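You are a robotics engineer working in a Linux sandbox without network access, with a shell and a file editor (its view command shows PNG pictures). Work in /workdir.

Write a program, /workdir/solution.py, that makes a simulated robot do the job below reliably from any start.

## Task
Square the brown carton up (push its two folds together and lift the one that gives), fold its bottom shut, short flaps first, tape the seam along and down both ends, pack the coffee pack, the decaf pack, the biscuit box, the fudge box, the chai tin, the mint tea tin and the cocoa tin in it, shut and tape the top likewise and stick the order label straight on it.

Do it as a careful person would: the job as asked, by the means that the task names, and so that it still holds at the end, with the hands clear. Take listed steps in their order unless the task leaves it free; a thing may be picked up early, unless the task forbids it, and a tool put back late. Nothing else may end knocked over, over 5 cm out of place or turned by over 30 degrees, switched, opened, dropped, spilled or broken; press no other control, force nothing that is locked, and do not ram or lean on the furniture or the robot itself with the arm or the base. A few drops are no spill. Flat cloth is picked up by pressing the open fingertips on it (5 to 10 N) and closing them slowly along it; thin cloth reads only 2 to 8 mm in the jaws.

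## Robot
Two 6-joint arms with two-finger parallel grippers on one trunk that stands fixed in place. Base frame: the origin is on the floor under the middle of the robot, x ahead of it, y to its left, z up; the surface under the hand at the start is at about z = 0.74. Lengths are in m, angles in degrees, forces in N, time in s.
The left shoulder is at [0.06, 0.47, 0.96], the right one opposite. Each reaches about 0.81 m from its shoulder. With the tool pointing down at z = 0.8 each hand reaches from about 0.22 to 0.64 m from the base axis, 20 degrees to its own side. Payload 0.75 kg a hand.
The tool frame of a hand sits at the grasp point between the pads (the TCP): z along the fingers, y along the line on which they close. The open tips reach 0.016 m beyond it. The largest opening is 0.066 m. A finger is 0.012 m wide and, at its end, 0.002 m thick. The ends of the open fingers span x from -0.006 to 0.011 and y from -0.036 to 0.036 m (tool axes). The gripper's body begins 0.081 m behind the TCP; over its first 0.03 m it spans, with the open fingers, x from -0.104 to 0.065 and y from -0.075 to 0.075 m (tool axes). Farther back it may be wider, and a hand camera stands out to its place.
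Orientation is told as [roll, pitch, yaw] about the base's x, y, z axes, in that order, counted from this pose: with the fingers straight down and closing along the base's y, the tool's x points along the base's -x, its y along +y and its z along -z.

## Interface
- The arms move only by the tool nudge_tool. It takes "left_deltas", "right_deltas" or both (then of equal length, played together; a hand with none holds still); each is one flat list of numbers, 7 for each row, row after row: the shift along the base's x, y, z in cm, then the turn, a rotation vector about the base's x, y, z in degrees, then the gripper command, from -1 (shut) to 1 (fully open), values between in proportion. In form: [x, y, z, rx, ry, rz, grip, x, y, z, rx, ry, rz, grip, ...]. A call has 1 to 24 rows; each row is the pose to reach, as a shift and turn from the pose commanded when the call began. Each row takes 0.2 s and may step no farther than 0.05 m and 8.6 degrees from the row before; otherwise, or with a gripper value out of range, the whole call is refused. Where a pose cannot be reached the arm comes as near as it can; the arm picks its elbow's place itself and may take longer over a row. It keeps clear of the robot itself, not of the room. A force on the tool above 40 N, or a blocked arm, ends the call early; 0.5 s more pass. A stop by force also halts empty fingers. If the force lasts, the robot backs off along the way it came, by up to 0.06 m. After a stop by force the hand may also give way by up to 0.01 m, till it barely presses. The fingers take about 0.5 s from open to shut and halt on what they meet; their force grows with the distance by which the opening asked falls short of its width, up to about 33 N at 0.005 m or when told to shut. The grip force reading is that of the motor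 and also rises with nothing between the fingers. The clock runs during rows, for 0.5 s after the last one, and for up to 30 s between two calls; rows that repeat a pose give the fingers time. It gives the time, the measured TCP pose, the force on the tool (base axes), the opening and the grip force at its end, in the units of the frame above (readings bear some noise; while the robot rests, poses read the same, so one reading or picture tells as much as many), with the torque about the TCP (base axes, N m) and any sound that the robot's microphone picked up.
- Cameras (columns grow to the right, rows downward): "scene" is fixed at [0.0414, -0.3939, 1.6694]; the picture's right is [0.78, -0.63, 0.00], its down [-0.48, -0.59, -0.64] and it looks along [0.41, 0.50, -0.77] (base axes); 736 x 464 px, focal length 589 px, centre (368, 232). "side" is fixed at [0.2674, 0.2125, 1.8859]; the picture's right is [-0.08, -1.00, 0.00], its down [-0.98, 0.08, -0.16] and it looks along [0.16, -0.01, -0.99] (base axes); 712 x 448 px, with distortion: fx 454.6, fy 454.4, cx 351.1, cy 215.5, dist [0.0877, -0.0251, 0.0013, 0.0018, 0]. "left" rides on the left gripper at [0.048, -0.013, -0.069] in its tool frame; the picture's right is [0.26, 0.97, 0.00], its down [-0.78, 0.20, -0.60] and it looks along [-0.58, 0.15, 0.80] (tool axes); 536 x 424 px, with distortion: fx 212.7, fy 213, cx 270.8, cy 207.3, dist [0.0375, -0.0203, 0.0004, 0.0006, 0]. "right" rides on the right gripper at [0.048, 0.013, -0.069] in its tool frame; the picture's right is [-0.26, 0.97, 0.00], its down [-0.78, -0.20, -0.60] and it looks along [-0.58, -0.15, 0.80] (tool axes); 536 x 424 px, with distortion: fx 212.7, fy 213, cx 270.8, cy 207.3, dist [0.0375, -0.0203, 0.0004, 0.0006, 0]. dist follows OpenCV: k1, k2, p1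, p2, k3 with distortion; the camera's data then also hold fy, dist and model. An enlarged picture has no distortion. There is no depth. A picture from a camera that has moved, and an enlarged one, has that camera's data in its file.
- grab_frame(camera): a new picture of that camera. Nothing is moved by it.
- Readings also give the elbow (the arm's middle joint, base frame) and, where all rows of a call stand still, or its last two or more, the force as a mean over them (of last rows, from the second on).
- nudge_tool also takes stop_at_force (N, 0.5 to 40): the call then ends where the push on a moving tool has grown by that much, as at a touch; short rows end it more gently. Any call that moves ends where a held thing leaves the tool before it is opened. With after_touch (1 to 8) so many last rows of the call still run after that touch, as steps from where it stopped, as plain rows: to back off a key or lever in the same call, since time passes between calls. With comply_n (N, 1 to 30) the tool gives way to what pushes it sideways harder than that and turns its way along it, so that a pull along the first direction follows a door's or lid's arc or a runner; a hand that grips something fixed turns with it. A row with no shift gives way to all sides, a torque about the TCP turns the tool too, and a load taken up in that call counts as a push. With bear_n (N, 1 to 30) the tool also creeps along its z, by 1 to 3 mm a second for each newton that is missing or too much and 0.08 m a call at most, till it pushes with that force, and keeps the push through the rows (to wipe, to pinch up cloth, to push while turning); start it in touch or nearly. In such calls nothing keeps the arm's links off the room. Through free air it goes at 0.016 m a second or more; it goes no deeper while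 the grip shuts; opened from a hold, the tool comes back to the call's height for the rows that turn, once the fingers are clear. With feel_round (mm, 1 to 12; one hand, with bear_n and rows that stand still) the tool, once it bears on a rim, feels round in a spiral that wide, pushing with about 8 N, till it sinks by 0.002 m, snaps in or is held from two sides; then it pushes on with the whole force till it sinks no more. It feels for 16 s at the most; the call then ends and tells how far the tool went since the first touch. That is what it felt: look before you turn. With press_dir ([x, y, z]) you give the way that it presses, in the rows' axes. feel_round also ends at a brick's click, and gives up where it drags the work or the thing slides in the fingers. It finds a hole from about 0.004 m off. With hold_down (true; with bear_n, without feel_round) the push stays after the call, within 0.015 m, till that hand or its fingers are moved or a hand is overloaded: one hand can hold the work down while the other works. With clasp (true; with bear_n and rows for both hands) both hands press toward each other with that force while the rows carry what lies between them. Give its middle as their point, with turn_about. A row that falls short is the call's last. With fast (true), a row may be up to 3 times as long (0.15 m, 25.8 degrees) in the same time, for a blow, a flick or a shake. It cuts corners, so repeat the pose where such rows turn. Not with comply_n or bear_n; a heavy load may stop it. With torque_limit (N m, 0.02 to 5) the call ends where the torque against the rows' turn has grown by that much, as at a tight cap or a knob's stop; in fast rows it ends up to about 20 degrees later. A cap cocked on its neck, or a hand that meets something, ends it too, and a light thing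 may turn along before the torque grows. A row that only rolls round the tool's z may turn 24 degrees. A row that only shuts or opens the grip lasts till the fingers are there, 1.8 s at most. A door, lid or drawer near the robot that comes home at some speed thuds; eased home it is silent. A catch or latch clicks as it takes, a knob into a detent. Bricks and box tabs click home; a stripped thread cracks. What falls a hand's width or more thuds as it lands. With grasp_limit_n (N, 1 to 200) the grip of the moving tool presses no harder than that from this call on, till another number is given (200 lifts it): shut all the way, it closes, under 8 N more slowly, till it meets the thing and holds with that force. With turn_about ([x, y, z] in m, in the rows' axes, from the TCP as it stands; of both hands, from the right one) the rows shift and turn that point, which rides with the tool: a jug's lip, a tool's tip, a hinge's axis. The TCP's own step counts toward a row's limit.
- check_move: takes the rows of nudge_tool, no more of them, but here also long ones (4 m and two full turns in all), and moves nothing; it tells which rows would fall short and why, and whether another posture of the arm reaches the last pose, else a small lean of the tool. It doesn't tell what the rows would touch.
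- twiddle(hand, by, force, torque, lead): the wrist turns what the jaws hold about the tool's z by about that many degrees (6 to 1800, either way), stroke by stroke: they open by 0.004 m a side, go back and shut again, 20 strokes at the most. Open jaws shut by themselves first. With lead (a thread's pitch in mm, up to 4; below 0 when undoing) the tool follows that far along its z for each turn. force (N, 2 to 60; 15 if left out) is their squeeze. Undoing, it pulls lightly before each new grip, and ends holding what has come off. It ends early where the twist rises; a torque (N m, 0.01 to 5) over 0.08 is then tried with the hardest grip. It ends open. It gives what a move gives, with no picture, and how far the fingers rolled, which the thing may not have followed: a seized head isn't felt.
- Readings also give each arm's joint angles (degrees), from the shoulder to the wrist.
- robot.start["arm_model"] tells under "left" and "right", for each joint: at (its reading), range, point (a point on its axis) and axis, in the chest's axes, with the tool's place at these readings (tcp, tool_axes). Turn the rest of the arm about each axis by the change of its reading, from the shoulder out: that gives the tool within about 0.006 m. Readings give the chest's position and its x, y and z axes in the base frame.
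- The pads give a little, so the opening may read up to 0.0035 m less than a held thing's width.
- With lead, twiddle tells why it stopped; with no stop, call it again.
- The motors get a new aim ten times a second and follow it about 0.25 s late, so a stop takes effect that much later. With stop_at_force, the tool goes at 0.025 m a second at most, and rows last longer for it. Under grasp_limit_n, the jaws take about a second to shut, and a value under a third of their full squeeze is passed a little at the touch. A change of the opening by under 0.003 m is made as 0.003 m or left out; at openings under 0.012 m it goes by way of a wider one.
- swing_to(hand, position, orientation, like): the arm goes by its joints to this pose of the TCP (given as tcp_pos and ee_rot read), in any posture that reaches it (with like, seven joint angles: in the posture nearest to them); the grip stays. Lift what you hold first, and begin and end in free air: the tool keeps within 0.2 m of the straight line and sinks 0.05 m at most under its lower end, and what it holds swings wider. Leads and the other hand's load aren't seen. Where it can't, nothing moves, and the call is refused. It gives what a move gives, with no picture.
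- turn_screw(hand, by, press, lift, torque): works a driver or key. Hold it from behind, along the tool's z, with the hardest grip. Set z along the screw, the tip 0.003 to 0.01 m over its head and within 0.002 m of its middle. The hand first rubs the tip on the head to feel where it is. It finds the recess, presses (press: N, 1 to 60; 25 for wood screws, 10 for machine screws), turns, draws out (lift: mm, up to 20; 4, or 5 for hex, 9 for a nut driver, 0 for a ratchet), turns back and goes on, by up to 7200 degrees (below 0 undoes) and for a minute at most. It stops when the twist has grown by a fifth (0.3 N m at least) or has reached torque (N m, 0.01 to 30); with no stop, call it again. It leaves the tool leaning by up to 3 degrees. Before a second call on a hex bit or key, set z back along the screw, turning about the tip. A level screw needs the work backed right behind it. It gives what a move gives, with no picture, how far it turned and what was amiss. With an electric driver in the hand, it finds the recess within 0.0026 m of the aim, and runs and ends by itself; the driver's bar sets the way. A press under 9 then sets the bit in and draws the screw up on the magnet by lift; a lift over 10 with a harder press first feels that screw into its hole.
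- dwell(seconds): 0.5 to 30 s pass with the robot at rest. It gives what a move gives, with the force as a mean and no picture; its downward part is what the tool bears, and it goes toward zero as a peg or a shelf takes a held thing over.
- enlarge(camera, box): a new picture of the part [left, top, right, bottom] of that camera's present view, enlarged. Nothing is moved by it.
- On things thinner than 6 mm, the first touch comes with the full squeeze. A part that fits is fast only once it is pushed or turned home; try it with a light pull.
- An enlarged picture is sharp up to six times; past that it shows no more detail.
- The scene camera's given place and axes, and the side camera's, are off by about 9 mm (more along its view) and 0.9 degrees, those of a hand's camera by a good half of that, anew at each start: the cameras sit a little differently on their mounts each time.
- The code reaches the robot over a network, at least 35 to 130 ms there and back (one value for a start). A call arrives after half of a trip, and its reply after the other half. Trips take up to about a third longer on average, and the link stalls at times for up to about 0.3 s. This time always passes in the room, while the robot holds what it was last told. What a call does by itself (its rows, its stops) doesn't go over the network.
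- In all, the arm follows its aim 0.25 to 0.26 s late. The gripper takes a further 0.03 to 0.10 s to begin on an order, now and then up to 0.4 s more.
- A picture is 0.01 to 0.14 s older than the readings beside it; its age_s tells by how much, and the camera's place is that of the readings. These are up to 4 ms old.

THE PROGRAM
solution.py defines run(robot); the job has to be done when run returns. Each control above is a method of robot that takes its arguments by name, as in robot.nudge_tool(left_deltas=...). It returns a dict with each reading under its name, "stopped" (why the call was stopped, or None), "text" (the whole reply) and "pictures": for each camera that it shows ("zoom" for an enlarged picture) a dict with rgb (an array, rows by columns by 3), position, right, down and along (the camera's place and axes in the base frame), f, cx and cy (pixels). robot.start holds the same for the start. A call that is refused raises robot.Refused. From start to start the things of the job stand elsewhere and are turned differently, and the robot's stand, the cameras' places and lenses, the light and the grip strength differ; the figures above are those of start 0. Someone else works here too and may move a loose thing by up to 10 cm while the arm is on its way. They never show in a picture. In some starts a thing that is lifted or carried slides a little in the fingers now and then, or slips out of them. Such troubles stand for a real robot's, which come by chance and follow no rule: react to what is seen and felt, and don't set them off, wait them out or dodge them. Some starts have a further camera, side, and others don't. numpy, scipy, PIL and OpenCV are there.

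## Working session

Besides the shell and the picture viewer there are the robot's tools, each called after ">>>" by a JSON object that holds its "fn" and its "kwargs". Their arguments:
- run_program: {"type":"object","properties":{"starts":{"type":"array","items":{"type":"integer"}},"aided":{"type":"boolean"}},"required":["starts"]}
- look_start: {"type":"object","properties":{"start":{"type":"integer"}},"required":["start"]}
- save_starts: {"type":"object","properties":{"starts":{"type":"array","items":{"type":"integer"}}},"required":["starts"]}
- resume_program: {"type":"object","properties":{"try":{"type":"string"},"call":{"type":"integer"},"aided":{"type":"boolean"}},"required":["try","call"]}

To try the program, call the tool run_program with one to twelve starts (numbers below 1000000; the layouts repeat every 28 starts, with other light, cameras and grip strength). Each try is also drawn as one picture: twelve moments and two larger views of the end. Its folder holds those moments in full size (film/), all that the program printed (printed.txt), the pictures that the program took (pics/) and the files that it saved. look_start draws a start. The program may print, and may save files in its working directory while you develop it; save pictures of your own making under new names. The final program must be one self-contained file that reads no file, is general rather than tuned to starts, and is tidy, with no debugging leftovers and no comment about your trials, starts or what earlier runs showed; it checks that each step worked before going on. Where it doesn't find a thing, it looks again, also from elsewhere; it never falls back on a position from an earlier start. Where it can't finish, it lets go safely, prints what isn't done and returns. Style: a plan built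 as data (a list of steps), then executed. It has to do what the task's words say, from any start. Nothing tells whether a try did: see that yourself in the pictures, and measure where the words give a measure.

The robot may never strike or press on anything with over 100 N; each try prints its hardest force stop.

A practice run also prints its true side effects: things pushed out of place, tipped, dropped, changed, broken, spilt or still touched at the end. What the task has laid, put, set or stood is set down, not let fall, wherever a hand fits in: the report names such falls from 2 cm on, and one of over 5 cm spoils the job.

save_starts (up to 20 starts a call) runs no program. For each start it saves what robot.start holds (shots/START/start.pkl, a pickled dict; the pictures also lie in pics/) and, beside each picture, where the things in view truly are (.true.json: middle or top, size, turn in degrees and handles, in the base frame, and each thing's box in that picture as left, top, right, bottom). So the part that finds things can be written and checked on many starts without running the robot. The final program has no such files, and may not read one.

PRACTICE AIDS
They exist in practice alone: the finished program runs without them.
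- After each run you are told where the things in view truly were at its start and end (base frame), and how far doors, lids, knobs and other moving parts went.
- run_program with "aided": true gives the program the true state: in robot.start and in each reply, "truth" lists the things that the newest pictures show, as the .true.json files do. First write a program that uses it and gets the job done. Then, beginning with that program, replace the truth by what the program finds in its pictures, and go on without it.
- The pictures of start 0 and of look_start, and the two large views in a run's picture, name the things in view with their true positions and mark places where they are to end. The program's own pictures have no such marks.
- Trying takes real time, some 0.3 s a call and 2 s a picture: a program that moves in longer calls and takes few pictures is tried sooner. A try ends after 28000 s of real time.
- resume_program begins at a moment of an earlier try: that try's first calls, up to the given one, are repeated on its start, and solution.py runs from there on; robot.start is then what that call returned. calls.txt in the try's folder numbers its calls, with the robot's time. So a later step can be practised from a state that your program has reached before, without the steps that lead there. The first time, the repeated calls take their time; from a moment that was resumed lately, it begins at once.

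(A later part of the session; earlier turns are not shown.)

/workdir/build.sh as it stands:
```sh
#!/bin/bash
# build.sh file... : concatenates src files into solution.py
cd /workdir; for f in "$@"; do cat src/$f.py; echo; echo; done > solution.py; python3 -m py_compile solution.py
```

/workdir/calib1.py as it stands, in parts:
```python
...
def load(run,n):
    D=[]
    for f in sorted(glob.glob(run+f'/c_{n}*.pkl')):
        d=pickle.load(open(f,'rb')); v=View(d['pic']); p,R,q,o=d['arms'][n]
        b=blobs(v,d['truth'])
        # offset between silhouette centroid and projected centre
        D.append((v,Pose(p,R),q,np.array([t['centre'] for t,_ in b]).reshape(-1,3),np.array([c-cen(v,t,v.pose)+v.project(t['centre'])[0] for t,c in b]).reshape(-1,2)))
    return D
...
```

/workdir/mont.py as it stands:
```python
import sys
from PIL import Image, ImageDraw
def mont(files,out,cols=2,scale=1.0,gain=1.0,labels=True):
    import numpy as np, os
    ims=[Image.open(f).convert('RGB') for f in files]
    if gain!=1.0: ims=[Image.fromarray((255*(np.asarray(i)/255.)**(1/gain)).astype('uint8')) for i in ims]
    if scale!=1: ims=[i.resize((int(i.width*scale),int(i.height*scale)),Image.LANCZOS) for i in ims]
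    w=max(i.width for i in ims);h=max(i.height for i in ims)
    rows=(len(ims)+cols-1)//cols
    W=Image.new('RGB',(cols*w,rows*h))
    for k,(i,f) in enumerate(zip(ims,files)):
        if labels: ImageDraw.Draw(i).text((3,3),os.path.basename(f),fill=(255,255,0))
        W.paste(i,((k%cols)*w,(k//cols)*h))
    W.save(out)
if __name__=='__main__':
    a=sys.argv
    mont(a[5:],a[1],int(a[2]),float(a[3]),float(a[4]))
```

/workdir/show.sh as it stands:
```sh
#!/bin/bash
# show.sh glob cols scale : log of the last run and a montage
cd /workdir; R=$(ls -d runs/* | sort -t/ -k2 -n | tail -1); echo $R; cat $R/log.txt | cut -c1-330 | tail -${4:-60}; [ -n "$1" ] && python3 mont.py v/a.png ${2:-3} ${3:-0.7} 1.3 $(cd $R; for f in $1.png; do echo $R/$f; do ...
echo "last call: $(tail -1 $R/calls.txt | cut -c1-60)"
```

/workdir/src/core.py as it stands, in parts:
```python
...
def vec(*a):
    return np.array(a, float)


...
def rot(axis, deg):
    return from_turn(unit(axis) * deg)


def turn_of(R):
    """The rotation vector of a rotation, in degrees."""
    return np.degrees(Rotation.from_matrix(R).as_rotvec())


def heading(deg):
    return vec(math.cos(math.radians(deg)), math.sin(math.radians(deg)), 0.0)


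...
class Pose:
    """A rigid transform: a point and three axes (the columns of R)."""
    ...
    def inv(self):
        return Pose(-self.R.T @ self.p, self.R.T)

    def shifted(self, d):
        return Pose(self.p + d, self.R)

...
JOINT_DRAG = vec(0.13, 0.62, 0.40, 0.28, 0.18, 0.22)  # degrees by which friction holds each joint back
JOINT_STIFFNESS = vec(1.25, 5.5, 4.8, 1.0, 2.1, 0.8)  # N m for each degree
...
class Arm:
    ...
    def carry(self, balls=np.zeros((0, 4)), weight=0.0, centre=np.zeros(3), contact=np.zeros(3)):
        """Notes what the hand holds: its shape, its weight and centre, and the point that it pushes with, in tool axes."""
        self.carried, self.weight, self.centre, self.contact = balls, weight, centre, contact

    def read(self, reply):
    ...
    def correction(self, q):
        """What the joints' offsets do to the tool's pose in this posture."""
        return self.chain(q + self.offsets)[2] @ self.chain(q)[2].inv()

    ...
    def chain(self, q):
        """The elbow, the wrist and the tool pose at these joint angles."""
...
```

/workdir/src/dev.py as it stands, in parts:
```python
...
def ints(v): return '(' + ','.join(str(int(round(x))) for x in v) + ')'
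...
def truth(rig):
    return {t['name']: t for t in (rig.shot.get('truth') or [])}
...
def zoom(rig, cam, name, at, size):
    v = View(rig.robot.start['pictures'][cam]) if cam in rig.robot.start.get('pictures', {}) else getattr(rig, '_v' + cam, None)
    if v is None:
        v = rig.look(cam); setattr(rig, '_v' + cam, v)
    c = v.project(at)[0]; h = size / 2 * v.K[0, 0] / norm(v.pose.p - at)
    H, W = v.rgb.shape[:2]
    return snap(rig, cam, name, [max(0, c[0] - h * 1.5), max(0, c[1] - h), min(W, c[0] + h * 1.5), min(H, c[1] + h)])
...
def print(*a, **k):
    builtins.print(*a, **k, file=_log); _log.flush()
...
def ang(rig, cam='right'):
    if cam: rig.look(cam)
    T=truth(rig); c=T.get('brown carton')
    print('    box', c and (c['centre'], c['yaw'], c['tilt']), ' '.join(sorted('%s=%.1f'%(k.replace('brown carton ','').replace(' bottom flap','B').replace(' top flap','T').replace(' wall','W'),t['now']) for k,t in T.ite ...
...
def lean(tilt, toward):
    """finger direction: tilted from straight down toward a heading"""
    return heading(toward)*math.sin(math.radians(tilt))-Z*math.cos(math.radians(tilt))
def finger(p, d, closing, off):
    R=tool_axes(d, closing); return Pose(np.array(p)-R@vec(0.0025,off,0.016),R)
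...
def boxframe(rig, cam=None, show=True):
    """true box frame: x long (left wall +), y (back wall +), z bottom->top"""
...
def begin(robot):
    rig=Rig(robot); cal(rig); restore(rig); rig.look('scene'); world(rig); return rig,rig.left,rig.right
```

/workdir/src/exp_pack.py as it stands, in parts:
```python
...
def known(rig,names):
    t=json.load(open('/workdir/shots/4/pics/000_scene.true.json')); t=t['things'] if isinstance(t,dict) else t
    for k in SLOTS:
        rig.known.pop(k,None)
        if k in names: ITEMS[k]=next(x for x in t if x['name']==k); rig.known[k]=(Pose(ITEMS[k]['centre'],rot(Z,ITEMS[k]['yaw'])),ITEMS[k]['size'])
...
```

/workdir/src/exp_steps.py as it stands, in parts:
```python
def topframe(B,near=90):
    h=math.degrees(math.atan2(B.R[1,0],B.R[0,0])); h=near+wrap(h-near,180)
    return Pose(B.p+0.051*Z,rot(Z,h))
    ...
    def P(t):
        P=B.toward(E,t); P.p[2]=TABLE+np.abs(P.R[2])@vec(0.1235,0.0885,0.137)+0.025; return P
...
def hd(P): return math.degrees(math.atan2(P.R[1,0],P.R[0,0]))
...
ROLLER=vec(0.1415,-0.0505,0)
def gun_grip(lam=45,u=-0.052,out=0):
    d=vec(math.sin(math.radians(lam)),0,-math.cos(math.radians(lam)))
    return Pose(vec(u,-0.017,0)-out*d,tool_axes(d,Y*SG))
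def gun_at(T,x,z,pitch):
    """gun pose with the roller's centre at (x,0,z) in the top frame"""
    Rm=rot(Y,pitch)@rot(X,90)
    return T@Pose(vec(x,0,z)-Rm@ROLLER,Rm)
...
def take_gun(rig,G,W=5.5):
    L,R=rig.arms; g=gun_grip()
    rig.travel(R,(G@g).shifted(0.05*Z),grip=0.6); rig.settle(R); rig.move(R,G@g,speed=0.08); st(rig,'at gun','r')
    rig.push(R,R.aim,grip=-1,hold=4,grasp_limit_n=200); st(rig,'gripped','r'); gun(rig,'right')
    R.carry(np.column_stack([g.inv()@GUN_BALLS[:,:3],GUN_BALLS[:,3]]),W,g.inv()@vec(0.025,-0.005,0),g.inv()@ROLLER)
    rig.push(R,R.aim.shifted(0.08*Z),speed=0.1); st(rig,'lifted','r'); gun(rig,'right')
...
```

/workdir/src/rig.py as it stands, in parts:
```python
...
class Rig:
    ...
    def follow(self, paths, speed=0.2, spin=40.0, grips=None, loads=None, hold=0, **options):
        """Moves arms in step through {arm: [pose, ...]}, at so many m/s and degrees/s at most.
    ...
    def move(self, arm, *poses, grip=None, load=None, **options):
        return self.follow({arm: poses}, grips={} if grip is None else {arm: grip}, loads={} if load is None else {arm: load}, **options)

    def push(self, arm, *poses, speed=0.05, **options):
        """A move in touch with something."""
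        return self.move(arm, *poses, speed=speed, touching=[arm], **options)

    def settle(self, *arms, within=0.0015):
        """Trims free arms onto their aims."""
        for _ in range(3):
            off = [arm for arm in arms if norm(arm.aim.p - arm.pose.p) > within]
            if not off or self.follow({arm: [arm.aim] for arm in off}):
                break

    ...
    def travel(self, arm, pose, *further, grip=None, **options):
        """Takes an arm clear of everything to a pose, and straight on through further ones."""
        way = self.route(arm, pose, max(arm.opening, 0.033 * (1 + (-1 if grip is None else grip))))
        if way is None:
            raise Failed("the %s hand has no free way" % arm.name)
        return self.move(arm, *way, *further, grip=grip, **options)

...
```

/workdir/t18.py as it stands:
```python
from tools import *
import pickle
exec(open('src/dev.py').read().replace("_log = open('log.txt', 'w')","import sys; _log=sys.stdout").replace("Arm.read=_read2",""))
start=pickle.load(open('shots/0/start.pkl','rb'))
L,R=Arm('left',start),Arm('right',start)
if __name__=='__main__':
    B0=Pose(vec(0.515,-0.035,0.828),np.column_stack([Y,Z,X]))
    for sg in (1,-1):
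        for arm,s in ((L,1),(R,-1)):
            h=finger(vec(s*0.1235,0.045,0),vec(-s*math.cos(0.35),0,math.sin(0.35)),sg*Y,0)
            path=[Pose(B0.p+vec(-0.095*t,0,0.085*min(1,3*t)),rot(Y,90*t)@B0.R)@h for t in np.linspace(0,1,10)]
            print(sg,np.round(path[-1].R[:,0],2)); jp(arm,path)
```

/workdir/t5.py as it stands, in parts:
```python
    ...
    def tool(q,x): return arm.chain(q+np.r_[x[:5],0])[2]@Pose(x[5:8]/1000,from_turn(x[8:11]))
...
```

View /workdir/v/a.png

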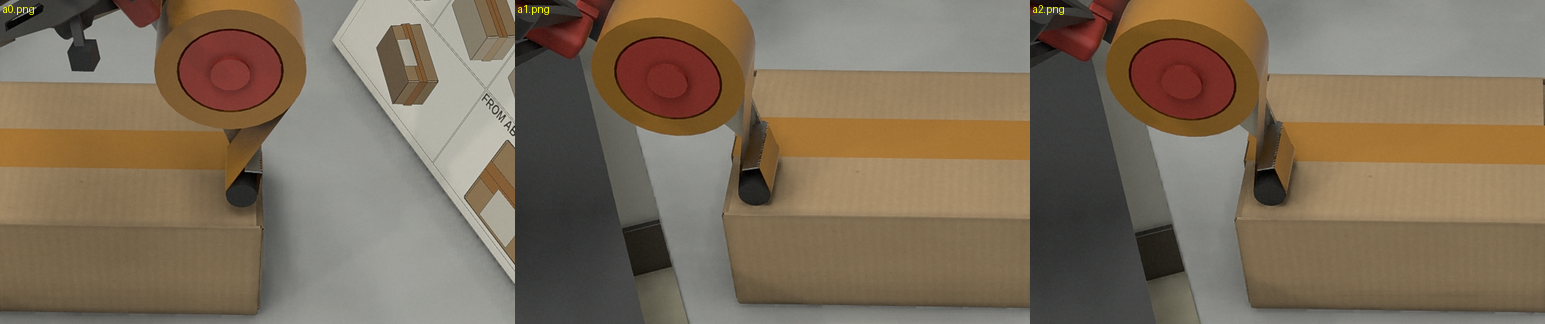

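```bash
cd /workdir && cat > t27.py <<'E'
from t18 import *
import sys
exec(open('src/exp_steps.py').read())
d=pickle.load(open('cal/4.pkl','rb'))['right']; R.offsets=d['offsets']
g=gun_grip(); R.carry(np.zeros((0,4)),5.5,g.inv()@vec(0.025,-0.005,0),g.inv()@ROLLER)
def est(arm,sense):
    q=arm.joints+arm.offsets; tool=arm.chain(q)[2]
    d=[arm.chain(q+step)[2] for step in np.degrees(1e-4)*np.eye(6)]
    Jv=np.array([(t.p-tool.p)/1e-4 for t in d]); Jw=np.array([np.radians(turn_of(t.R@tool.R.T))/1e-4 for t in d])
    Jc=np.array([(t@arm.contact-tool@arm.contact)/1e-4 for t in d]); Jg=np.array([(t@arm.centre-tool@arm.centre)[2]/1e-4 for t in d])
    tau=-(Jv@arm.force+Jw@arm.torque)-Jg*arm.weight
    fr=JOINT_DRAG*JOINT_STIFFNESS; net=tau-fr*sense; w=1/(fr*(0.3+0.7*(1-np.abs(sense))))
    return -np.linalg.lstsq(np.vstack([Jc*w[:,None],np.eye(3)/10]),np.r_[net*w,0,0,0],rcond=None)[0]
for run,T in (('080',Pose(vec(.419,-.065,.929),rot(Z,-15.7))),('081',Pose(vec(.419,-.065,.929),rot(Z,-15.7))),('100',Pose(vec(.396,-.049,.845),rot(Z,-21.5))),('105',Pose(vec(.396,-.049,.845),rot(Z,-21.5))),('106',Pose(vec(.396,-.049,.845),rot(Z,-21.5))),('107',Pose(vec(.396,-.049,.845),rot(Z,-21.5)))):
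    print(run); last=None
    for r in pickle.load(open('runs/%s_start4/reads.pkl'%run,'rb')):
        if r[0]!='right': continue
        R.joints=r[1]; R.force,R.torque=r[6],r[7]; P=T.inv()@R.correction(r[1])@Pose(r[2],r[3])@g.inv(); p=P@ROLLER
        sense=np.zeros(6) if last is None else np.clip((r[1]-last)/0.3,-1,1); last=r[1]
        if abs(p[0])<0.14 and p[2]<0.018 and abs(p[1])<0.07: print('   ',ints(1000*p),'tilt %.1f skew %.1f pitch %.0f'%(math.degrees(P.R[2,2]),math.degrees(P.R[0,2]),math.degrees(math.asin(-P.R[2,0]))),'F',ints(T.R.T@est(R,sense)))
E
python3 t27.py
```

```text
080
    (129,4,-45) tilt 0.1 skew 2.4 pitch 76 F (7,-4,17)
    (125,-15,-7) tilt 3.0 skew 0.2 pitch 58 F (7,6,-2)
    (41,-8,9) tilt 1.2 skew 0.1 pitch 49 F (2,6,4)
    (41,-9,9) tilt 1.3 skew 0.0 pitch 49 F (1,3,5)
    (41,-9,9) tilt 1.3 skew 0.0 pitch 49 F (1,3,4)
    (-122,-10,9) tilt 0.6 skew -0.5 pitch 35 F (2,-3,1)
    (-86,-9,1) tilt 1.4 skew -1.1 pitch 21 F (-1,0,11)
    (-79,-7,-2) tilt 0.7 skew -0.6 pitch 31 F (0,-1,8)
    (-74,-6,0) tilt 0.5 skew -0.1 pitch 38 F (-1,-1,11)
    (-69,-4,2) tilt 0.1 skew 0.7 pitch 45 F (-2,-1,14)
081
    (130,4,-50) tilt -0.5 skew 1.9 pitch 76 F (8,0,14)
    (124,8,-18) tilt 0.8 skew 3.3 pitch 70 F (6,1,5)
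    (116,3,17) tilt -0.2 skew 0.4 pitch 62 F (5,5,-1)
    (115,-3,15) tilt 0.8 skew 1.1 pitch 59 F (5,5,4)
    (84,-2,14) tilt 1.0 skew 1.2 pitch 54 F (4,5,4)
    (43,-4,14) tilt 0.7 skew 0.6 pitch 49 F (2,5,5)
    (42,-5,14) tilt 0.8 skew 0.6 pitch 49 F (1,3,7)
    (42,-5,14) tilt 0.7 skew 0.5 pitch 49 F (3,4,3)
    (0,-3,13) tilt 0.5 skew 0.2 pitch 45 F (0,3,6)
    (-41,-7,13) tilt 1.0 skew 0.6 pitch 41 F (1,0,6)
    (-79,-7,13) tilt 1.6 skew 0.9 pitch 36 F (1,-3,5)
    (-114,-8,12) tilt 1.8 skew 0.8 pitch 33 F (2,-2,7)
    (-97,-8,14) tilt -1.0 skew -3.1 pitch 26 F (1,-1,3)
    (-88,-4,-4) tilt 1.4 skew -0.2 pitch 21 F (0,2,10)
    (-86,-2,-4) tilt 0.9 skew 0.4 pitch 28 F (-1,-1,11)
    (-82,0,-2) tilt 0.4 skew 0.8 pitch 34 F (-1,-1,12)
    (-78,1,-1) tilt 0.3 skew 1.5 pitch 40 F (0,-1,13)
    (-75,2,1) tilt -0.3 skew 1.9 pitch 45 F (-1,-1,16)
    (-74,5,2) tilt -1.2 skew 2.7 pitch 51 F (-2,-3,20)
100
    (133,0,-64) tilt 0.5 skew 0.8 pitch 76 F (10,4,2)
    (129,-4,-24) tilt 1.9 skew 1.7 pitch 70 F (4,-3,0)
    (120,1,11) tilt 0.4 skew -0.0 pitch 62 F (3,6,-2)
    (130,-15,1) tilt 2.5 skew -0.1 pitch 58 F (5,5,1)
    (85,-4,10) tilt 1.3 skew 0.7 pitch 53 F (1,2,6)
    (48,-7,9) tilt 1.7 skew 0.7 pitch 48 F (1,0,8)
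    (49,-7,9) tilt 1.8 skew 0.8 pitch 48 F (1,0,9)
    (49,-7,9) tilt 1.8 skew 0.8 pitch 48 F (1,1,8)
    (7,-8,9) tilt 1.5 skew -0.0 pitch 45 F (0,-1,7)
    (-34,-7,8) tilt 1.5 skew -0.0 pitch 41 F (1,-2,5)
    (-72,-9,8) tilt 2.1 skew 0.2 pitch 36 F (2,-2,7)
    (-108,-9,7) tilt 1.9 skew -0.2 pitch 34 F (3,-3,6)
    (-137,-1,5) tilt -0.6 skew -0.4 pitch 29 F (1,0,1)
    (-135,1,-13) tilt -0.9 skew -0.4 pitch 30 F (-8,3,3)
    (-134,2,-56) tilt -1.2 skew -0.7 pitch 30 F (-7,2,3)
    (-134,-1,-62) tilt -0.1 skew -0.7 pitch 38 F (-5,2,2)
    (-133,-3,-61) tilt -0.2 skew -1.2 pitch 44 F (-5,3,2)
    (-134,-2,-58) tilt 0.2 skew -0.8 pitch 50 F (-5,1,4)
105
    (130,-2,-43) tilt 0.8 skew 1.2 pitch 76 F (7,2,5)
    (129,3,-18) tilt 1.0 skew 2.1 pitch 70 F (7,3,1)
    (120,1,12) tilt 0.4 skew -0.5 pitch 62 F (5,7,-5)
    (130,-13,2) tilt 2.4 skew 0.0 pitch 59 F (5,5,0)
    (101,-12,12) tilt 2.1 skew 0.2 pitch 52 F (0,1,9)
    (43,-4,11) tilt 1.0 skew -0.1 pitch 49 F (0,0,6)
    (43,-4,11) tilt 1.1 skew 0.0 pitch 49 F (0,1,9)
    (43,-4,11) tilt 1.1 skew 0.1 pitch 49 F (1,1,6)
    (3,-4,10) tilt 1.5 skew 0.5 pitch 45 F (0,0,7)
    (-39,-6,9) tilt 1.4 skew 0.5 pitch 41 F (1,-2,6)
    (-75,-8,8) tilt 1.8 skew 0.1 pitch 37 F (2,-2,6)
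    (-109,-7,7) tilt 2.2 skew 0.1 pitch 34 F (2,-4,8)
    (-138,0,6) tilt -0.7 skew -0.2 pitch 29 F (2,-1,1)
106
    (137,-11,-66) tilt 1.3 skew -0.5 pitch 75 F (5,1,6)
    (137,-11,-66) tilt 1.3 skew -0.4 pitch 75 F (5,0,5)
    (135,-10,-9) tilt 1.2 skew -0.2 pitch 68 F (4,2,0)
    (135,-10,-8) tilt 1.2 skew -0.1 pitch 68 F (7,3,-1)
107
    (108,-50,8) tilt 1.5 skew 1.8 pitch 53 F (0,4,11)
    (73,-55,8) tilt 1.9 skew 1.0 pitch 50 F (2,2,9)
    (31,-54,8) tilt 1.8 skew 0.6 pitch 47 F (-1,0,10)
    (-9,-54,8) tilt 1.4 skew 0.3 pitch 44 F (2,-1,4)
    (-52,-53,8) tilt 0.9 skew -0.1 pitch 41 F (1,-2,3)
    (-93,-52,9) tilt 0.1 skew -0.3 pitch 37 F (2,-2,0)
    (-92,-54,9) tilt 1.2 skew -0.1 pitch 37 F (2,-3,6)
    (-92,-55,8) tilt 1.6 skew -0.0 pitch 36 F (0,-2,10)
    (-96,-57,4) tilt 2.1 skew 0.1 pitch 37 F (-2,1,12)
    (-96,-61,-2) tilt 3.1 skew 0.2 pitch 37 F (1,0,13)
    (-92,-49,11) tilt 0.2 skew -0.2 pitch 37 F (-1,-1,1)
```

```bash
cd /workdir && python3 mont.py v/a.png 3 0.75 1.3 runs/105_start4/a1.png runs/105_start4/film/11*.png runs/080_start4/a[1-4].png; cat runs/080_start4/log.txt | cut -c1-60 | head -30; sed -n '/^def experiment/,$p' runs/079_start4/solution.py | cut -c1-250; cat runs/079_start4/log.txt | cut -c1-200
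```

```text
near t=190.7 | l s(2,-3,5) p(361,-37,940) e(-2,3,0) r0.8 F(2
     roller (145,-2,-41)
    B(419,-65,876) hd164.4 up(0,0,-100) phi89.1 res0.7 backB
touch t=192.8 | l s(2,-3,5) p(361,-36,940) e(-2,4,0) r0.7 F(
     roller (129,4,-46)
    B(419,-65,876) hd164.4 up(0,0,-100) phi89.1 res0.6 backB
  >> t=196.0 heard: rip
corner t=196.0 | l s(2,-3,5) p(361,-37,940) e(-2,3,0) r0.7 F
     roller (125,-16,-8)
    B(419,-65,876) hd164.4 up(0,0,-100) phi89.1 res0.6 backB
  >> t=199.6 heard: rip
top t=199.6 | l s(2,-3,5) p(361,-37,940) e(-2,3,0) r0.7 F(3,
     roller (41,-7,8)
    B(419,-65,876) hd164.3 up(0,0,-100) phi89.1 res0.5 backB
  jp left (39,40,64,44,63,102) (39,40,64,44,63,102) min (39,
  >> t=203.3 heard: rip
left off t=203.3 | l s(4,-3,7) p(436,7,950) e(-3,0,-2) r0.2 
     roller (40,-8,8)
    B(418,-66,876) hd164.4 up(0,0,-100) phi89.1 res0.3 backB
  >> t=210.3 heard: snap
end t=210.3 | l s(4,-3,7) p(438,7,941) e(-2,1,1) r0.2 F(-3,3
     roller (-123,-9,8)
    B(418,-66,876) hd164.4 up(0,0,-100) phi89.1 res0.3 backB
  >> t=213.7 heard: rip
down t=213.7 | l s(4,-3,7) p(420,-5,940) e(-19,-12,0) r2.7 F
     roller (-86,-8,-1)
    B(418,-66,876) hd164.4 up(0,0,-100) phi89.1 res0.3 backB
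cut 40 t=215.7 | l s(4,-3,7) p(420,-5,940) e(-19,-12,0) r2.7
     roller (-79,-7,-3)
    B(418,-66,876) hd164.4 up(0,0,-100) phi89.1 res0.6 backB
def experiment(robot):
    rig,L,R=begin(robot); T=Pose(*KEEP['T']); g=gun_grip(); at=lambda x,z,p: gun_at(T,x,z,p)@g
    Tx=T.R[:,0]; h=hd(T); N=10
    def info(tag,name=None,size=0.25):
        st(rig,tag); P=R.pose@g.inv()@ROLLER; print('     roller',ints(1000*(T.inv()@P))); boxframe(rig,'scene')
        if name: zoom(rig,'scene',name,P+0.01*Z,size)
    def roll(way,speed=0.05,D=15,**o):
        n=[Tx*math.cos(math.radians(a))+Z*math.sin(math.radians(a)) for *_,a in way]
        poses=[at(x+0.012*math.cos(math.radians(a)),z+0.012*math.sin(math.radians(a)),p) for x,z,p,a in way]
        rig.follow({R:poses,L:[L.aim]},loads={R:[-N*m for m in n],L:[-D*Z+0.7*N*(m@Tx)*Tx for m in n]},touching=rig.arms,speed=speed,spin=25,**o)
    rig.push(R,at(0.142,-0.045,76)); info('near')
    roll([(0.1235,-0.05,76,0)],hold=2); info('touch')
    roll([(0.1235,-0.002,70,0),(0.1235,-0.002,66,30),(0.1235,-0.002,62,60),(0.12,0,58,90)]); info('corner','a0')
    roll([(0.04,0,50,90)]); info('top','a1')
    side=T@Pose(vec(0.0,0.062,0))
    hold=finger(side.p,lean(45,h-90),-heading(h),0); jp(L,[hold])
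    rig.move(L,L.aim.shifted(0.02*Z),hold.shifted(0.03*Z+0.02*T.R[:,1]),hold.shifted(0.012*Z),speed=0.1); info('left off','a2',0.4)
    rig.push(L,hold,load=-15*Z)
    roll([(-0.05,0,42,90),(-0.12,0,35,90)]); info('end','a3',0.4)
    roll([(-0.1235,-0.002,33,120),(-0.1235,-0.002,31,150),(-0.1235,-0.002,30,180),(-0.1235,-0.05,30,180)]); info('down','a4',0.4)
    for p in (40,48,56): roll([(-0.1235,-0.05,p,180)]); info('cut %d'%p)
    zoom(rig,'scene','a5',T@vec(-0.1,0,0),0.3)
```

View /workdir/v/a.png

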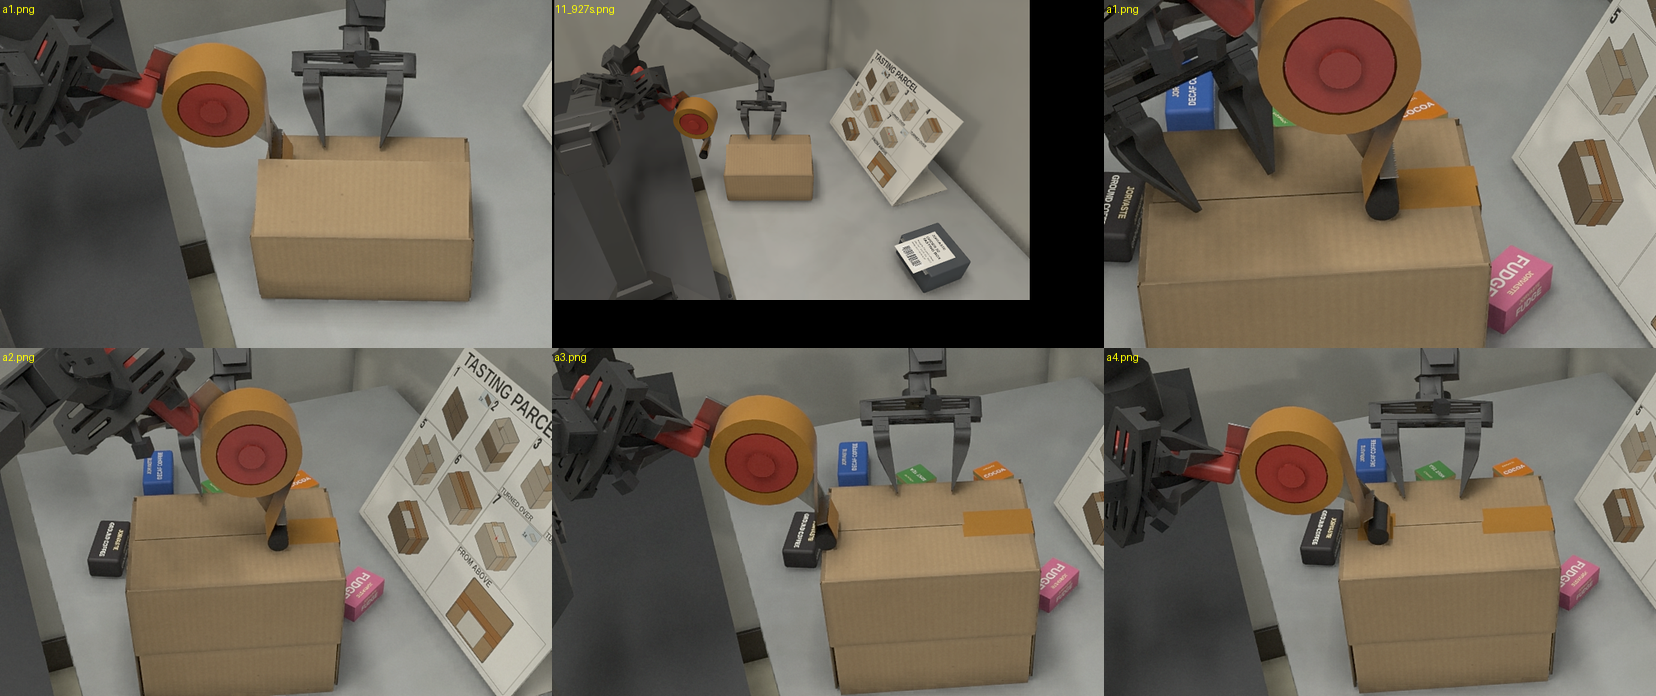

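```bash
cd /workdir && sed -n 526,548p runs/105_start4/calls.txt | tr '\n' ';'; cat > src/exp_f.py <<'E'
def est(arm):
    q=arm.joints+arm.offsets; tool=arm.chain(q)[2]
    d=[arm.chain(q+step)[2] for step in np.degrees(1e-4)*np.eye(6)]
    Jv=np.array([(t.p-tool.p)/1e-4 for t in d]); Jw=np.array([np.radians(turn_of(t.R@tool.R.T))/1e-4 for t in d])
    Jc=np.array([(t@arm.contact-tool@arm.contact)/1e-4 for t in d]); Jg=np.array([(t@arm.centre-tool@arm.centre)[2]/1e-4 for t in d])
    tau=-(Jv@arm.force+Jw@arm.torque)-Jg*arm.weight
    fr=JOINT_DRAG*JOINT_STIFFNESS; net=tau-fr*arm.sense; w=1/(fr*(0.3+0.7*(1-np.abs(arm.sense))))
    return -np.linalg.lstsq(np.vstack([Jc*w[:,None],np.eye(3)/10]),np.r_[net*w,0,0,0],rcond=None)[0]
def gunkit(rig,T):
    L,R=rig.arms; g=gun_grip(); at=lambda x,z,p,y=0: gun_at(T.shifted(y*T.R[:,1]),x,z,p)@g; Tx=T.R[:,0]
    def info(tag,name=None,size=0.2):
        P=T.inv()@R.pose@g.inv(); print('  ',tag,'roller',ints(1000*(P@ROLLER)),'tilt %.1f skew %.1f pitch %.0f'%(math.degrees(P.R[2,2]),math.degrees(P.R[0,2]),math.degrees(math.asin(-P.R[2,0]))),'F',ints(T.R.T@est(R)),'o%.1f'%(1000*R.opening))
        if name: zoom(rig,'scene',name,T@(P@ROLLER)+0.01*Z+0.03*Tx,size)
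    def roll(way,speed=0.06,D=16,**o):
        f=[T.R@vec(fx,0,fz) for *_,fx,fz in way]
        rig.follow({R:[at(*w[:-2]) for w in way],L:[L.aim]},loads={R:f,L:[-D*Z-0.3*(m@Tx)*Tx for m in f]},touching=rig.arms,speed=speed,spin=25,**o)
    return at,info,roll
E
cat > src/exp.py <<'E'
START=4
def experiment(robot):
    rig,L,R=begin(robot); known(rig,[])
    B=boxframe(rig,'scene'); rig.box=(B,(0.25,0.18,0.11)); T=topframe(B,0).shifted(0.002*Z); h=hd(T)
    at,info,roll=gunkit(rig,T); info('start','a0')
    roll([(0.08,0.012,55,0,-9)]); info('80','a1'); roll([(0.04,0.012,50,0,-10.1)]); info('40','a2')
    hold=finger(T@vec(-0.02,0.062,0),lean(45,h-90),-heading(h),0)
    rig.move(L,L.aim.shifted(0.02*Z),hold.shifted(0.03*Z+0.02*T.R[:,1]),hold.shifted(0.012*Z),speed=0.1)
    rig.push(L,hold,load=-15*Z); info('left','a3')
    for i,(x,p,N) in enumerate(((0,46,10.9),(-0.04,42,11.2),(-0.08,38,12.5),(-0.1,36,13),(-0.115,35,13.6))):
        roll([(x,0.012,p,0,-N)]); info(str(x),'a%d'%(4+i)); ang(rig,None)
E
./build.sh core see calib rig dev exp_steps exp_pack exp_close exp_f exp
```

```text
526 880.0 s nudge_tool;527 885.0 s nudge_tool;528 886.5 s nudge_tool;529 887.5 s nudge_tool;530 889.2 s nudge_tool;531 889.3 s enlarge;532 890.8 s nudge_tool;533 892.8 s nudge_tool;534 894.3 s nudge_tool;535 895.9 s nudge_tool;536 897.6 s nudge_tool;537 900.8 s nudge_tool;538 902.5 s nudge_tool;539 902.6 s grab_frame;540 904.3 s nudge_tool;541 906.0 s nudge_tool;542 907.6 s nudge_tool;543 909.0 s nudge_tool;544 909.2 s enlarge;545 911.3 s nudge_tool;546 912.1 s nudge_tool;547 913.0 s nudge_tool;548 913.8 s nudge_tool;
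```

>>> {"fn": "resume_program", "kwargs": {"try": "105_start4", "call": 534, "aided": true}}

```text
start 4: the program ran to its end; ended at 913 s after 21 calls; force stops 0; side effects: tp carton back top is still touched; tp gun is still touched; picture: runs/108_start4/film.png
truly, at the start (base frame, m): brown carton middle [0.4, -0.085, 0.742], turned -90.0 degrees; coffee pack middle [0.304, 0.172, 0.757], turned -114.0 degrees; brown carton inside top [0.355, -0.085, 0.828], turned -90.0 degrees; decaf pack middle [0.42, 0.333, 0.757], turned 74.0 degrees; biscuit box middle [0.461, 0.151, 0.755], turned 24.0 degrees; fudge box middle [0.603, -0.041, 0.754], turned -148.0 degrees; chai tin middle [0.575, 0.096, 0.758], turned 164.0 degrees; mint tea tin middle [0.5, 0.245, 0.758], turned 106.0 degrees; cocoa tin middle [0.618, 0.211, 0.758], turned 14.0 degrees; order label middle [0.645, -0.47, 0.815], turned -90.0 degrees; brown carton left bottom flap middle [0.31, -0.05, 0.749], turned to 0.0 degrees (shut 90.0, open 0.0); brown carton front bottom flap middle [0.306, -0.085, 0.742], turned to 0.0 degrees (shut 90.0, open 0.0); brown carton left wall middle [0.4, -0.05, 0.749], turned to 2.0 degrees (shut 90.0, open 0.0); brown carton back bottom flap middle [0.306, -0.255, 0.752], turned to 0.0 degrees (shut 90.0, open 0.0); brown carton back wall middle [0.4, -0.255, 0.752], turned to 178.0 degrees (shut 90.0, open 0.0); brown carton left top flap middle [0.49, -0.05, 0.749], turned to 0.0 degrees (shut 90.0, open 0.0)
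truly, at the end (base frame, m): brown carton middle [0.365, -0.14, 0.792], turned 157.0 degrees; brown carton inside top [0.399, -0.06, 0.748], turned 157.0 degrees; fudge box middle [0.433, -0.13, 0.761], turned -17.0 degrees; chai tin middle [0.458, -0.08, 0.765], turned 158.0 degrees; mint tea tin middle [0.395, -0.063, 0.761], turned -20.0 degrees; order label middle [0.645, -0.47, 0.815], turned -90.0 degrees; brown carton back top flap middle [0.414, -0.019, 0.843], turned to 90.3 degrees (shut 90.0, open 0.0); brown carton back wall middle [0.431, 0.02, 0.792], turned to 90.8 degrees (shut 90.0, open 0.0); red tape gun middle [0.203, 0.027, 0.968], turned -19.0 degrees; brown carton right top flap middle [0.326, -0.028, 0.839], turned to 90.0 degrees (shut 90.0, open 0.0); brown carton front top flap middle [0.382, -0.1, 0.843], turned to 90.3 degrees (shut 90.0, open 0.0); brown carton left top flap middle [0.47, -0.091, 0.839], turned to 90.0 degrees (shut 90.0, open 0.0); brown carton right wall middle [0.286, -0.012, 0.792], turned to 89.2 degrees (shut 90.0, open 0.0); brown carton left bottom flap middle [0.47, -0.091, 0.745], turned to 89.7 degrees (shut 90.0, open 0.0); brown carton left wall middle [0.51, -0.108, 0.792], turned to 89.2 degrees (shut 90.0, open 0.0); carton leaflet middle [0.789, -0.07, 0.873], turned -90.0 degrees
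truly, parts that move: brown carton left bottom flap turns from 90 (shut) to 0 (open) degrees: 0 at the start, 0 to 89.7 on the way, 89.7 at the end; brown carton front bottom flap turns from 90 (shut) to 0 (open) degrees: 0 at the start, 0 to 0 on the way, 0 at the end; brown carton left wall turns from 90 (shut) to 0 (open) degrees: 2 at the start, 2 to 89.2 on the way, 89.2 at the end; brown carton back bottom flap turns from 90 (shut) to 0 (open) degrees: 0 at the start, 0 to 0 on the way, 0 at the end; brown carton back wall turns from 90 (shut) to 0 (open) degrees: 178 at the start, 90.8 to 178 on the way, 90.8 at the end; brown carton left top flap turns from 90 (shut) to 0 (open) degrees: 0 at the start, 0 to 90 on the way, 90 at the end; brown carton right top flap turns from 90 (shut) to 0 (open) degrees: 90 at the start, 90 to 90 on the way, 90 at the end; brown carton back top flap turns from 90 (shut) to 0 (open) degrees: 90.3 at the start, 90.3 to 90.3 on the way, 90.3 at the end
```

```bash
cd /workdir && ./show.sh 'a[0-8]' 3 0.72 | cut -c1-220
```

```text
runs/108_start4
no state 3.8060000000000067
    B(396,-49,792) hd-21.6 up(0,0,100) phi89.1 res0.7 backT=90 frontT=90 leftB=90 leftT=90 rightT=90
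   start roller (127,-9,6) tilt 1.8 skew 0.1 pitch 59 F (5,6,2) o21.7
  >> t=896.8 heard: rip
   80 roller (70,-5,6) tilt 1.4 skew 1.0 pitch 55 F (-1,-1,9) o22.7
  >> t=898.8 heard: rip
   40 roller (31,-5,5) tilt 1.1 skew 0.8 pitch 50 F (0,-1,5) o22.7
  >> t=904.1 heard: rip
   left roller (31,-5,5) tilt 1.4 skew 1.0 pitch 50 F (-1,-5,7) o22.7
  >> t=906.1 heard: rip
   0 roller (-6,-7,4) tilt 1.9 skew 1.1 pitch 45 F (1,-5,10) o22.7
    box ([0.365, -0.14, 0.792], 157.0, 90) backT=90.3 backW=90.8 frontT=90.3 leftB=89.7 leftT=90.0 leftW=89.2 rightT=90.0 rightW=89.2
  >> t=908.0 heard: rip
   -0.04 roller (-49,-8,3) tilt 1.9 skew 1.0 pitch 42 F (2,-7,5) o22.7
    box ([0.365, -0.14, 0.792], 157.0, 90) backT=90.3 backW=90.8 frontT=90.3 leftB=89.7 leftT=90.0 leftW=89.2 rightT=90.0 rightW=89.2
  >> t=910.0 heard: rip
   -0.08 roller (-86,-9,2) tilt 2.4 skew 1.1 pitch 37 F (4,-7,5) o22.7
    box ([0.365, -0.14, 0.792], 157.0, 90) backT=90.3 backW=90.8 frontT=90.3 leftB=89.7 leftT=90.0 leftW=89.2 rightT=90.0 rightW=89.2
  >> t=911.6 heard: rip
   -0.1 roller (-105,-8,2) tilt 2.3 skew 1.0 pitch 35 F (4,-8,7) o22.7
    box ([0.365, -0.14, 0.792], 157.0, 90) backT=90.3 backW=90.8 frontT=90.3 leftB=89.7 leftT=90.0 leftW=89.2 rightT=90.0 rightW=89.2
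   -0.115 roller (-119,-8,1) tilt 2.7 skew 1.0 pitch 34 F (5,-9,6) o22.7
    box ([0.365, -0.14, 0.792], 157.0, 90) backT=90.3 backW=90.8 frontT=90.3 leftB=89.7 leftT=90.0 leftW=89.2 rightT=90.0 rightW=89.2
last call: 555 913.1 s enlarge
```

View /workdir/v/a.png

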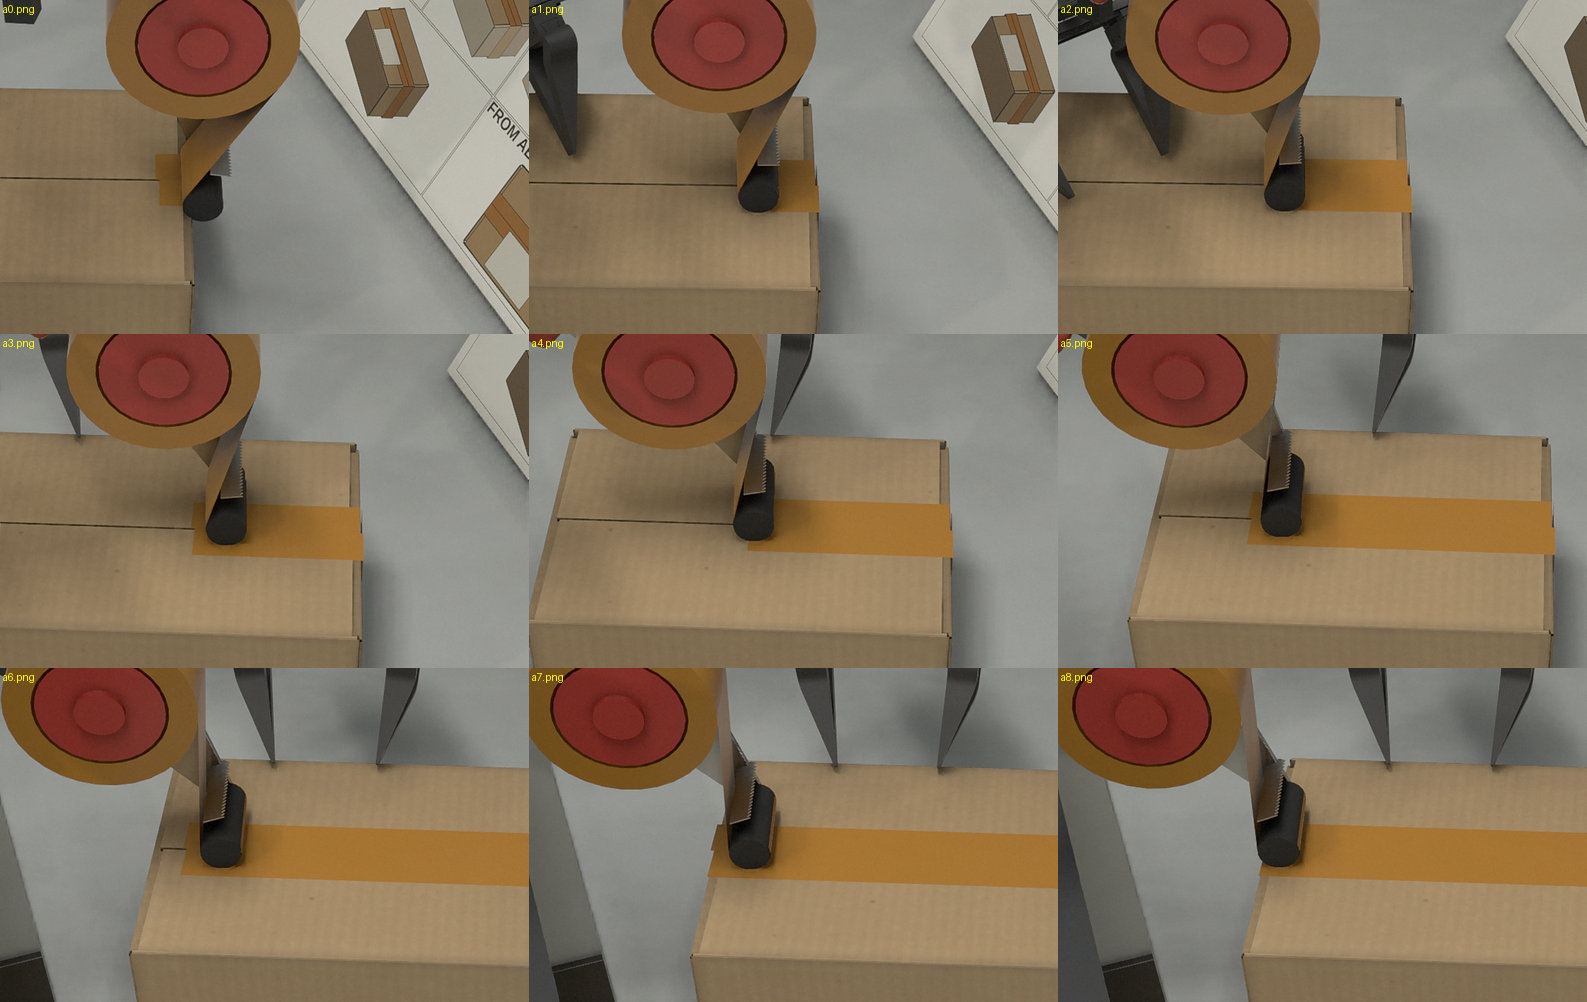

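```bash
cd /workdir && cat > src/exp.py <<'E'
START=4
def experiment(robot):
    rig,L,R=begin(robot); known(rig,[])
    B=boxframe(rig,'scene'); rig.box=(B,(0.25,0.18,0.11)); T=topframe(B,0).shifted(0.002*Z); h=hd(T)
    G=Pose(vec(0.413,-0.526,0.769),rot(Z,9.5)); rig.known={k:v for k,v in rig.known.items() if 'gun' not in k}
    rig.lax=True; hold=L.aim
    for _ in range(3):
        take_gun(rig,G)
        if R.opening>0.01: break
        R.carry(); rig.push(L,hold,load=-16*Z); t=truth(rig)['red tape gun']; G=Pose(t['centre'],rot(Z,t['yaw']))
    rig.lax=False
    at,info,roll=gunkit(rig,T); g=gun_grip()
    rig.travel(R,at(0.152,0.04,76),speed=0.15,spin=30); rig.move(R,at(0.148,-0.05,76),speed=0.1); rig.settle(R,within=0.003); info('behind')
    trim=np.zeros(3); extra=0.0
    def step(x,z,p,n,N,name=None):
        nonlocal trim,extra
        f=-(N+extra)*n if N else 0*n; roll([(x+trim[0],z+trim[2],p,trim[1],f[0],f[2])]); info('%d %d e%.1f'%(1000*x,1000*z,extra),name)
        P=T.inv()@R.pose@g.inv()@ROLLER; e=vec(x,0,z)-P; trim+=0.6*(e-n*(e@n)*(N>0))
        if N: extra+=0.5*(N-(T.R.T@est(R))@n)
    for z in (-0.05,-0.05): step(0.1355,z,76,X,8)
    for z in np.arange(-0.044,-0.005,0.006): step(0.1355,z,np.interp(z,[-0.05,0],[76,70]),X,8)
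    step(0.1355,0.018,66,X,4); trim[:]=0; extra=2; step(0.11,0.018,62,Z,0); step(0.108,0.016,60,Z,0); step(0.108,0.012,60,Z,9,'a0')
    for x in np.arange(0.1,0.035,-0.01): step(x,0.012,np.interp(x,[-0.115,0.114],[35,60]),Z,9)
    info('mid','a1')
    hold=finger(T@vec(-0.02,0.062,0),lean(45,h-90),-heading(h),0)
    rig.move(L,L.aim.shifted(0.02*Z),hold.shifted(0.03*Z+0.02*T.R[:,1]),hold.shifted(0.012*Z),speed=0.1)
    rig.push(L,hold,load=-15*Z); boxframe(rig,'scene')
    for x in (0.02,0,-0.02,-0.04,-0.06,-0.08,-0.1,-0.115): step(x,0.012,np.interp(x,[-0.115,0.114],[35,60]),Z,9)
    info('end','a2')
    step(-0.145,0.012,33,Z,4); trim[:]=0; extra=0; step(-0.146,0.004,31,X,0); step(-0.145,-0.008,30,X,0)
    for z in (-0.008,-0.008,-0.014,-0.02,-0.026,-0.032,-0.038,-0.044): step(-0.1355,z,30,-X,8)
    for p in (38,44,50,54): step(-0.1355,-0.044,p,-X,5)
    rig.move(R,at(-0.16,-0.04,50),at(-0.16,0.05,50)); info('away','a3'); rig.move(R,at(-0.1,0.18,50))
E
./build.sh core see calib rig dev exp_steps exp_pack exp_close exp_f exp
```

```text
(no output)
```

>>> {"fn": "resume_program", "kwargs": {"try": "098_start4", "call": 515, "aided": true}}

```text
start 4: the program ran to its end; ended at 940 s after 63 calls; force stops 0; side effects: tp carton back top is still touched; tp gun is still touched; picture: runs/109_start4/film.png
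truly, at the start (base frame, m): brown carton middle [0.4, -0.085, 0.742], turned -90.0 degrees; coffee pack middle [0.304, 0.172, 0.757], turned -114.0 degrees; brown carton inside top [0.355, -0.085, 0.828], turned -90.0 degrees; decaf pack middle [0.42, 0.333, 0.757], turned 74.0 degrees; biscuit box middle [0.461, 0.151, 0.755], turned 24.0 degrees; fudge box middle [0.603, -0.041, 0.754], turned -148.0 degrees; chai tin middle [0.575, 0.096, 0.758], turned 164.0 degrees; mint tea tin middle [0.5, 0.245, 0.758], turned 106.0 degrees; cocoa tin middle [0.618, 0.211, 0.758], turned 14.0 degrees; order label middle [0.645, -0.47, 0.815], turned -90.0 degrees; brown carton left bottom flap middle [0.31, -0.05, 0.749], turned to 0.0 degrees (shut 90.0, open 0.0); brown carton front bottom flap middle [0.306, -0.085, 0.742], turned to 0.0 degrees (shut 90.0, open 0.0); brown carton left wall middle [0.4, -0.05, 0.749], turned to 2.0 degrees (shut 90.0, open 0.0); brown carton back bottom flap middle [0.306, -0.255, 0.752], turned to 0.0 degrees (shut 90.0, open 0.0); brown carton back wall middle [0.4, -0.255, 0.752], turned to 178.0 degrees (shut 90.0, open 0.0); brown carton left top flap middle [0.49, -0.05, 0.749], turned to 0.0 degrees (shut 90.0, open 0.0)
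truly, at the end (base frame, m): brown carton middle [0.365, -0.13, 0.792], turned 159.0 degrees; fudge box middle [0.433, -0.117, 0.761], turned -15.0 degrees; chai tin middle [0.456, -0.067, 0.765], turned 160.0 degrees; mint tea tin middle [0.392, -0.052, 0.761], turned -18.0 degrees; order label middle [0.645, -0.47, 0.815], turned -90.0 degrees; brown carton back top flap middle [0.41, -0.007, 0.846], turned to 85.5 degrees (shut 90.0, open 0.0); brown carton back wall middle [0.426, 0.033, 0.792], turned to 90.9 degrees (shut 90.0, open 0.0); red tape gun middle [0.172, 0.043, 0.943], turned -1.0 degrees; brown carton right top flap middle [0.322, -0.019, 0.839], turned to 89.5 degrees (shut 90.0, open 0.0); brown carton left top flap middle [0.468, -0.078, 0.84], turned to 89.4 degrees (shut 90.0, open 0.0); brown carton front top flap middle [0.377, -0.098, 0.869], turned to 53.4 degrees (shut 90.0, open 0.0); brown carton right wall middle [0.282, -0.004, 0.792], turned to 89.1 degrees (shut 90.0, open 0.0); brown carton left bottom flap middle [0.468, -0.078, 0.745], turned to 89.7 degrees (shut 90.0, open 0.0); brown carton left wall middle [0.509, -0.093, 0.792], turned to 89.1 degrees (shut 90.0, open 0.0); carton leaflet middle [0.789, -0.07, 0.873], turned -90.0 degrees
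truly, parts that move: brown carton left bottom flap turns from 90 (shut) to 0 (open) degrees: 0 at the start, 0 to 89.7 on the way, 89.7 at the end; brown carton front bottom flap turns from 90 (shut) to 0 (open) degrees: 0 at the start, 0 to 90 on the way, 90 at the end; brown carton left wall turns from 90 (shut) to 0 (open) degrees: 2 at the start, 2 to 89.1 on the way, 89.1 at the end; brown carton back bottom flap turns from 90 (shut) to 0 (open) degrees: 0 at the start, 0 to 0 on the way, 0 at the end; brown carton back wall turns from 90 (shut) to 0 (open) degrees: 178 at the start, 90.9 to 178 on the way, 90.9 at the end; brown carton left top flap turns from 90 (shut) to 0 (open) degrees: 0 at the start, 0 to 90 on the way, 89.4 at the end; brown carton right top flap turns from 90 (shut) to 0 (open) degrees: 90 at the start, 89.5 to 90 on the way, 89.5 at the end; brown carton back top flap turns from 90 (shut) to 0 (open) degrees: 90.3 at the start, 85.5 to 90.3 on the way, 85.5 at the end
```

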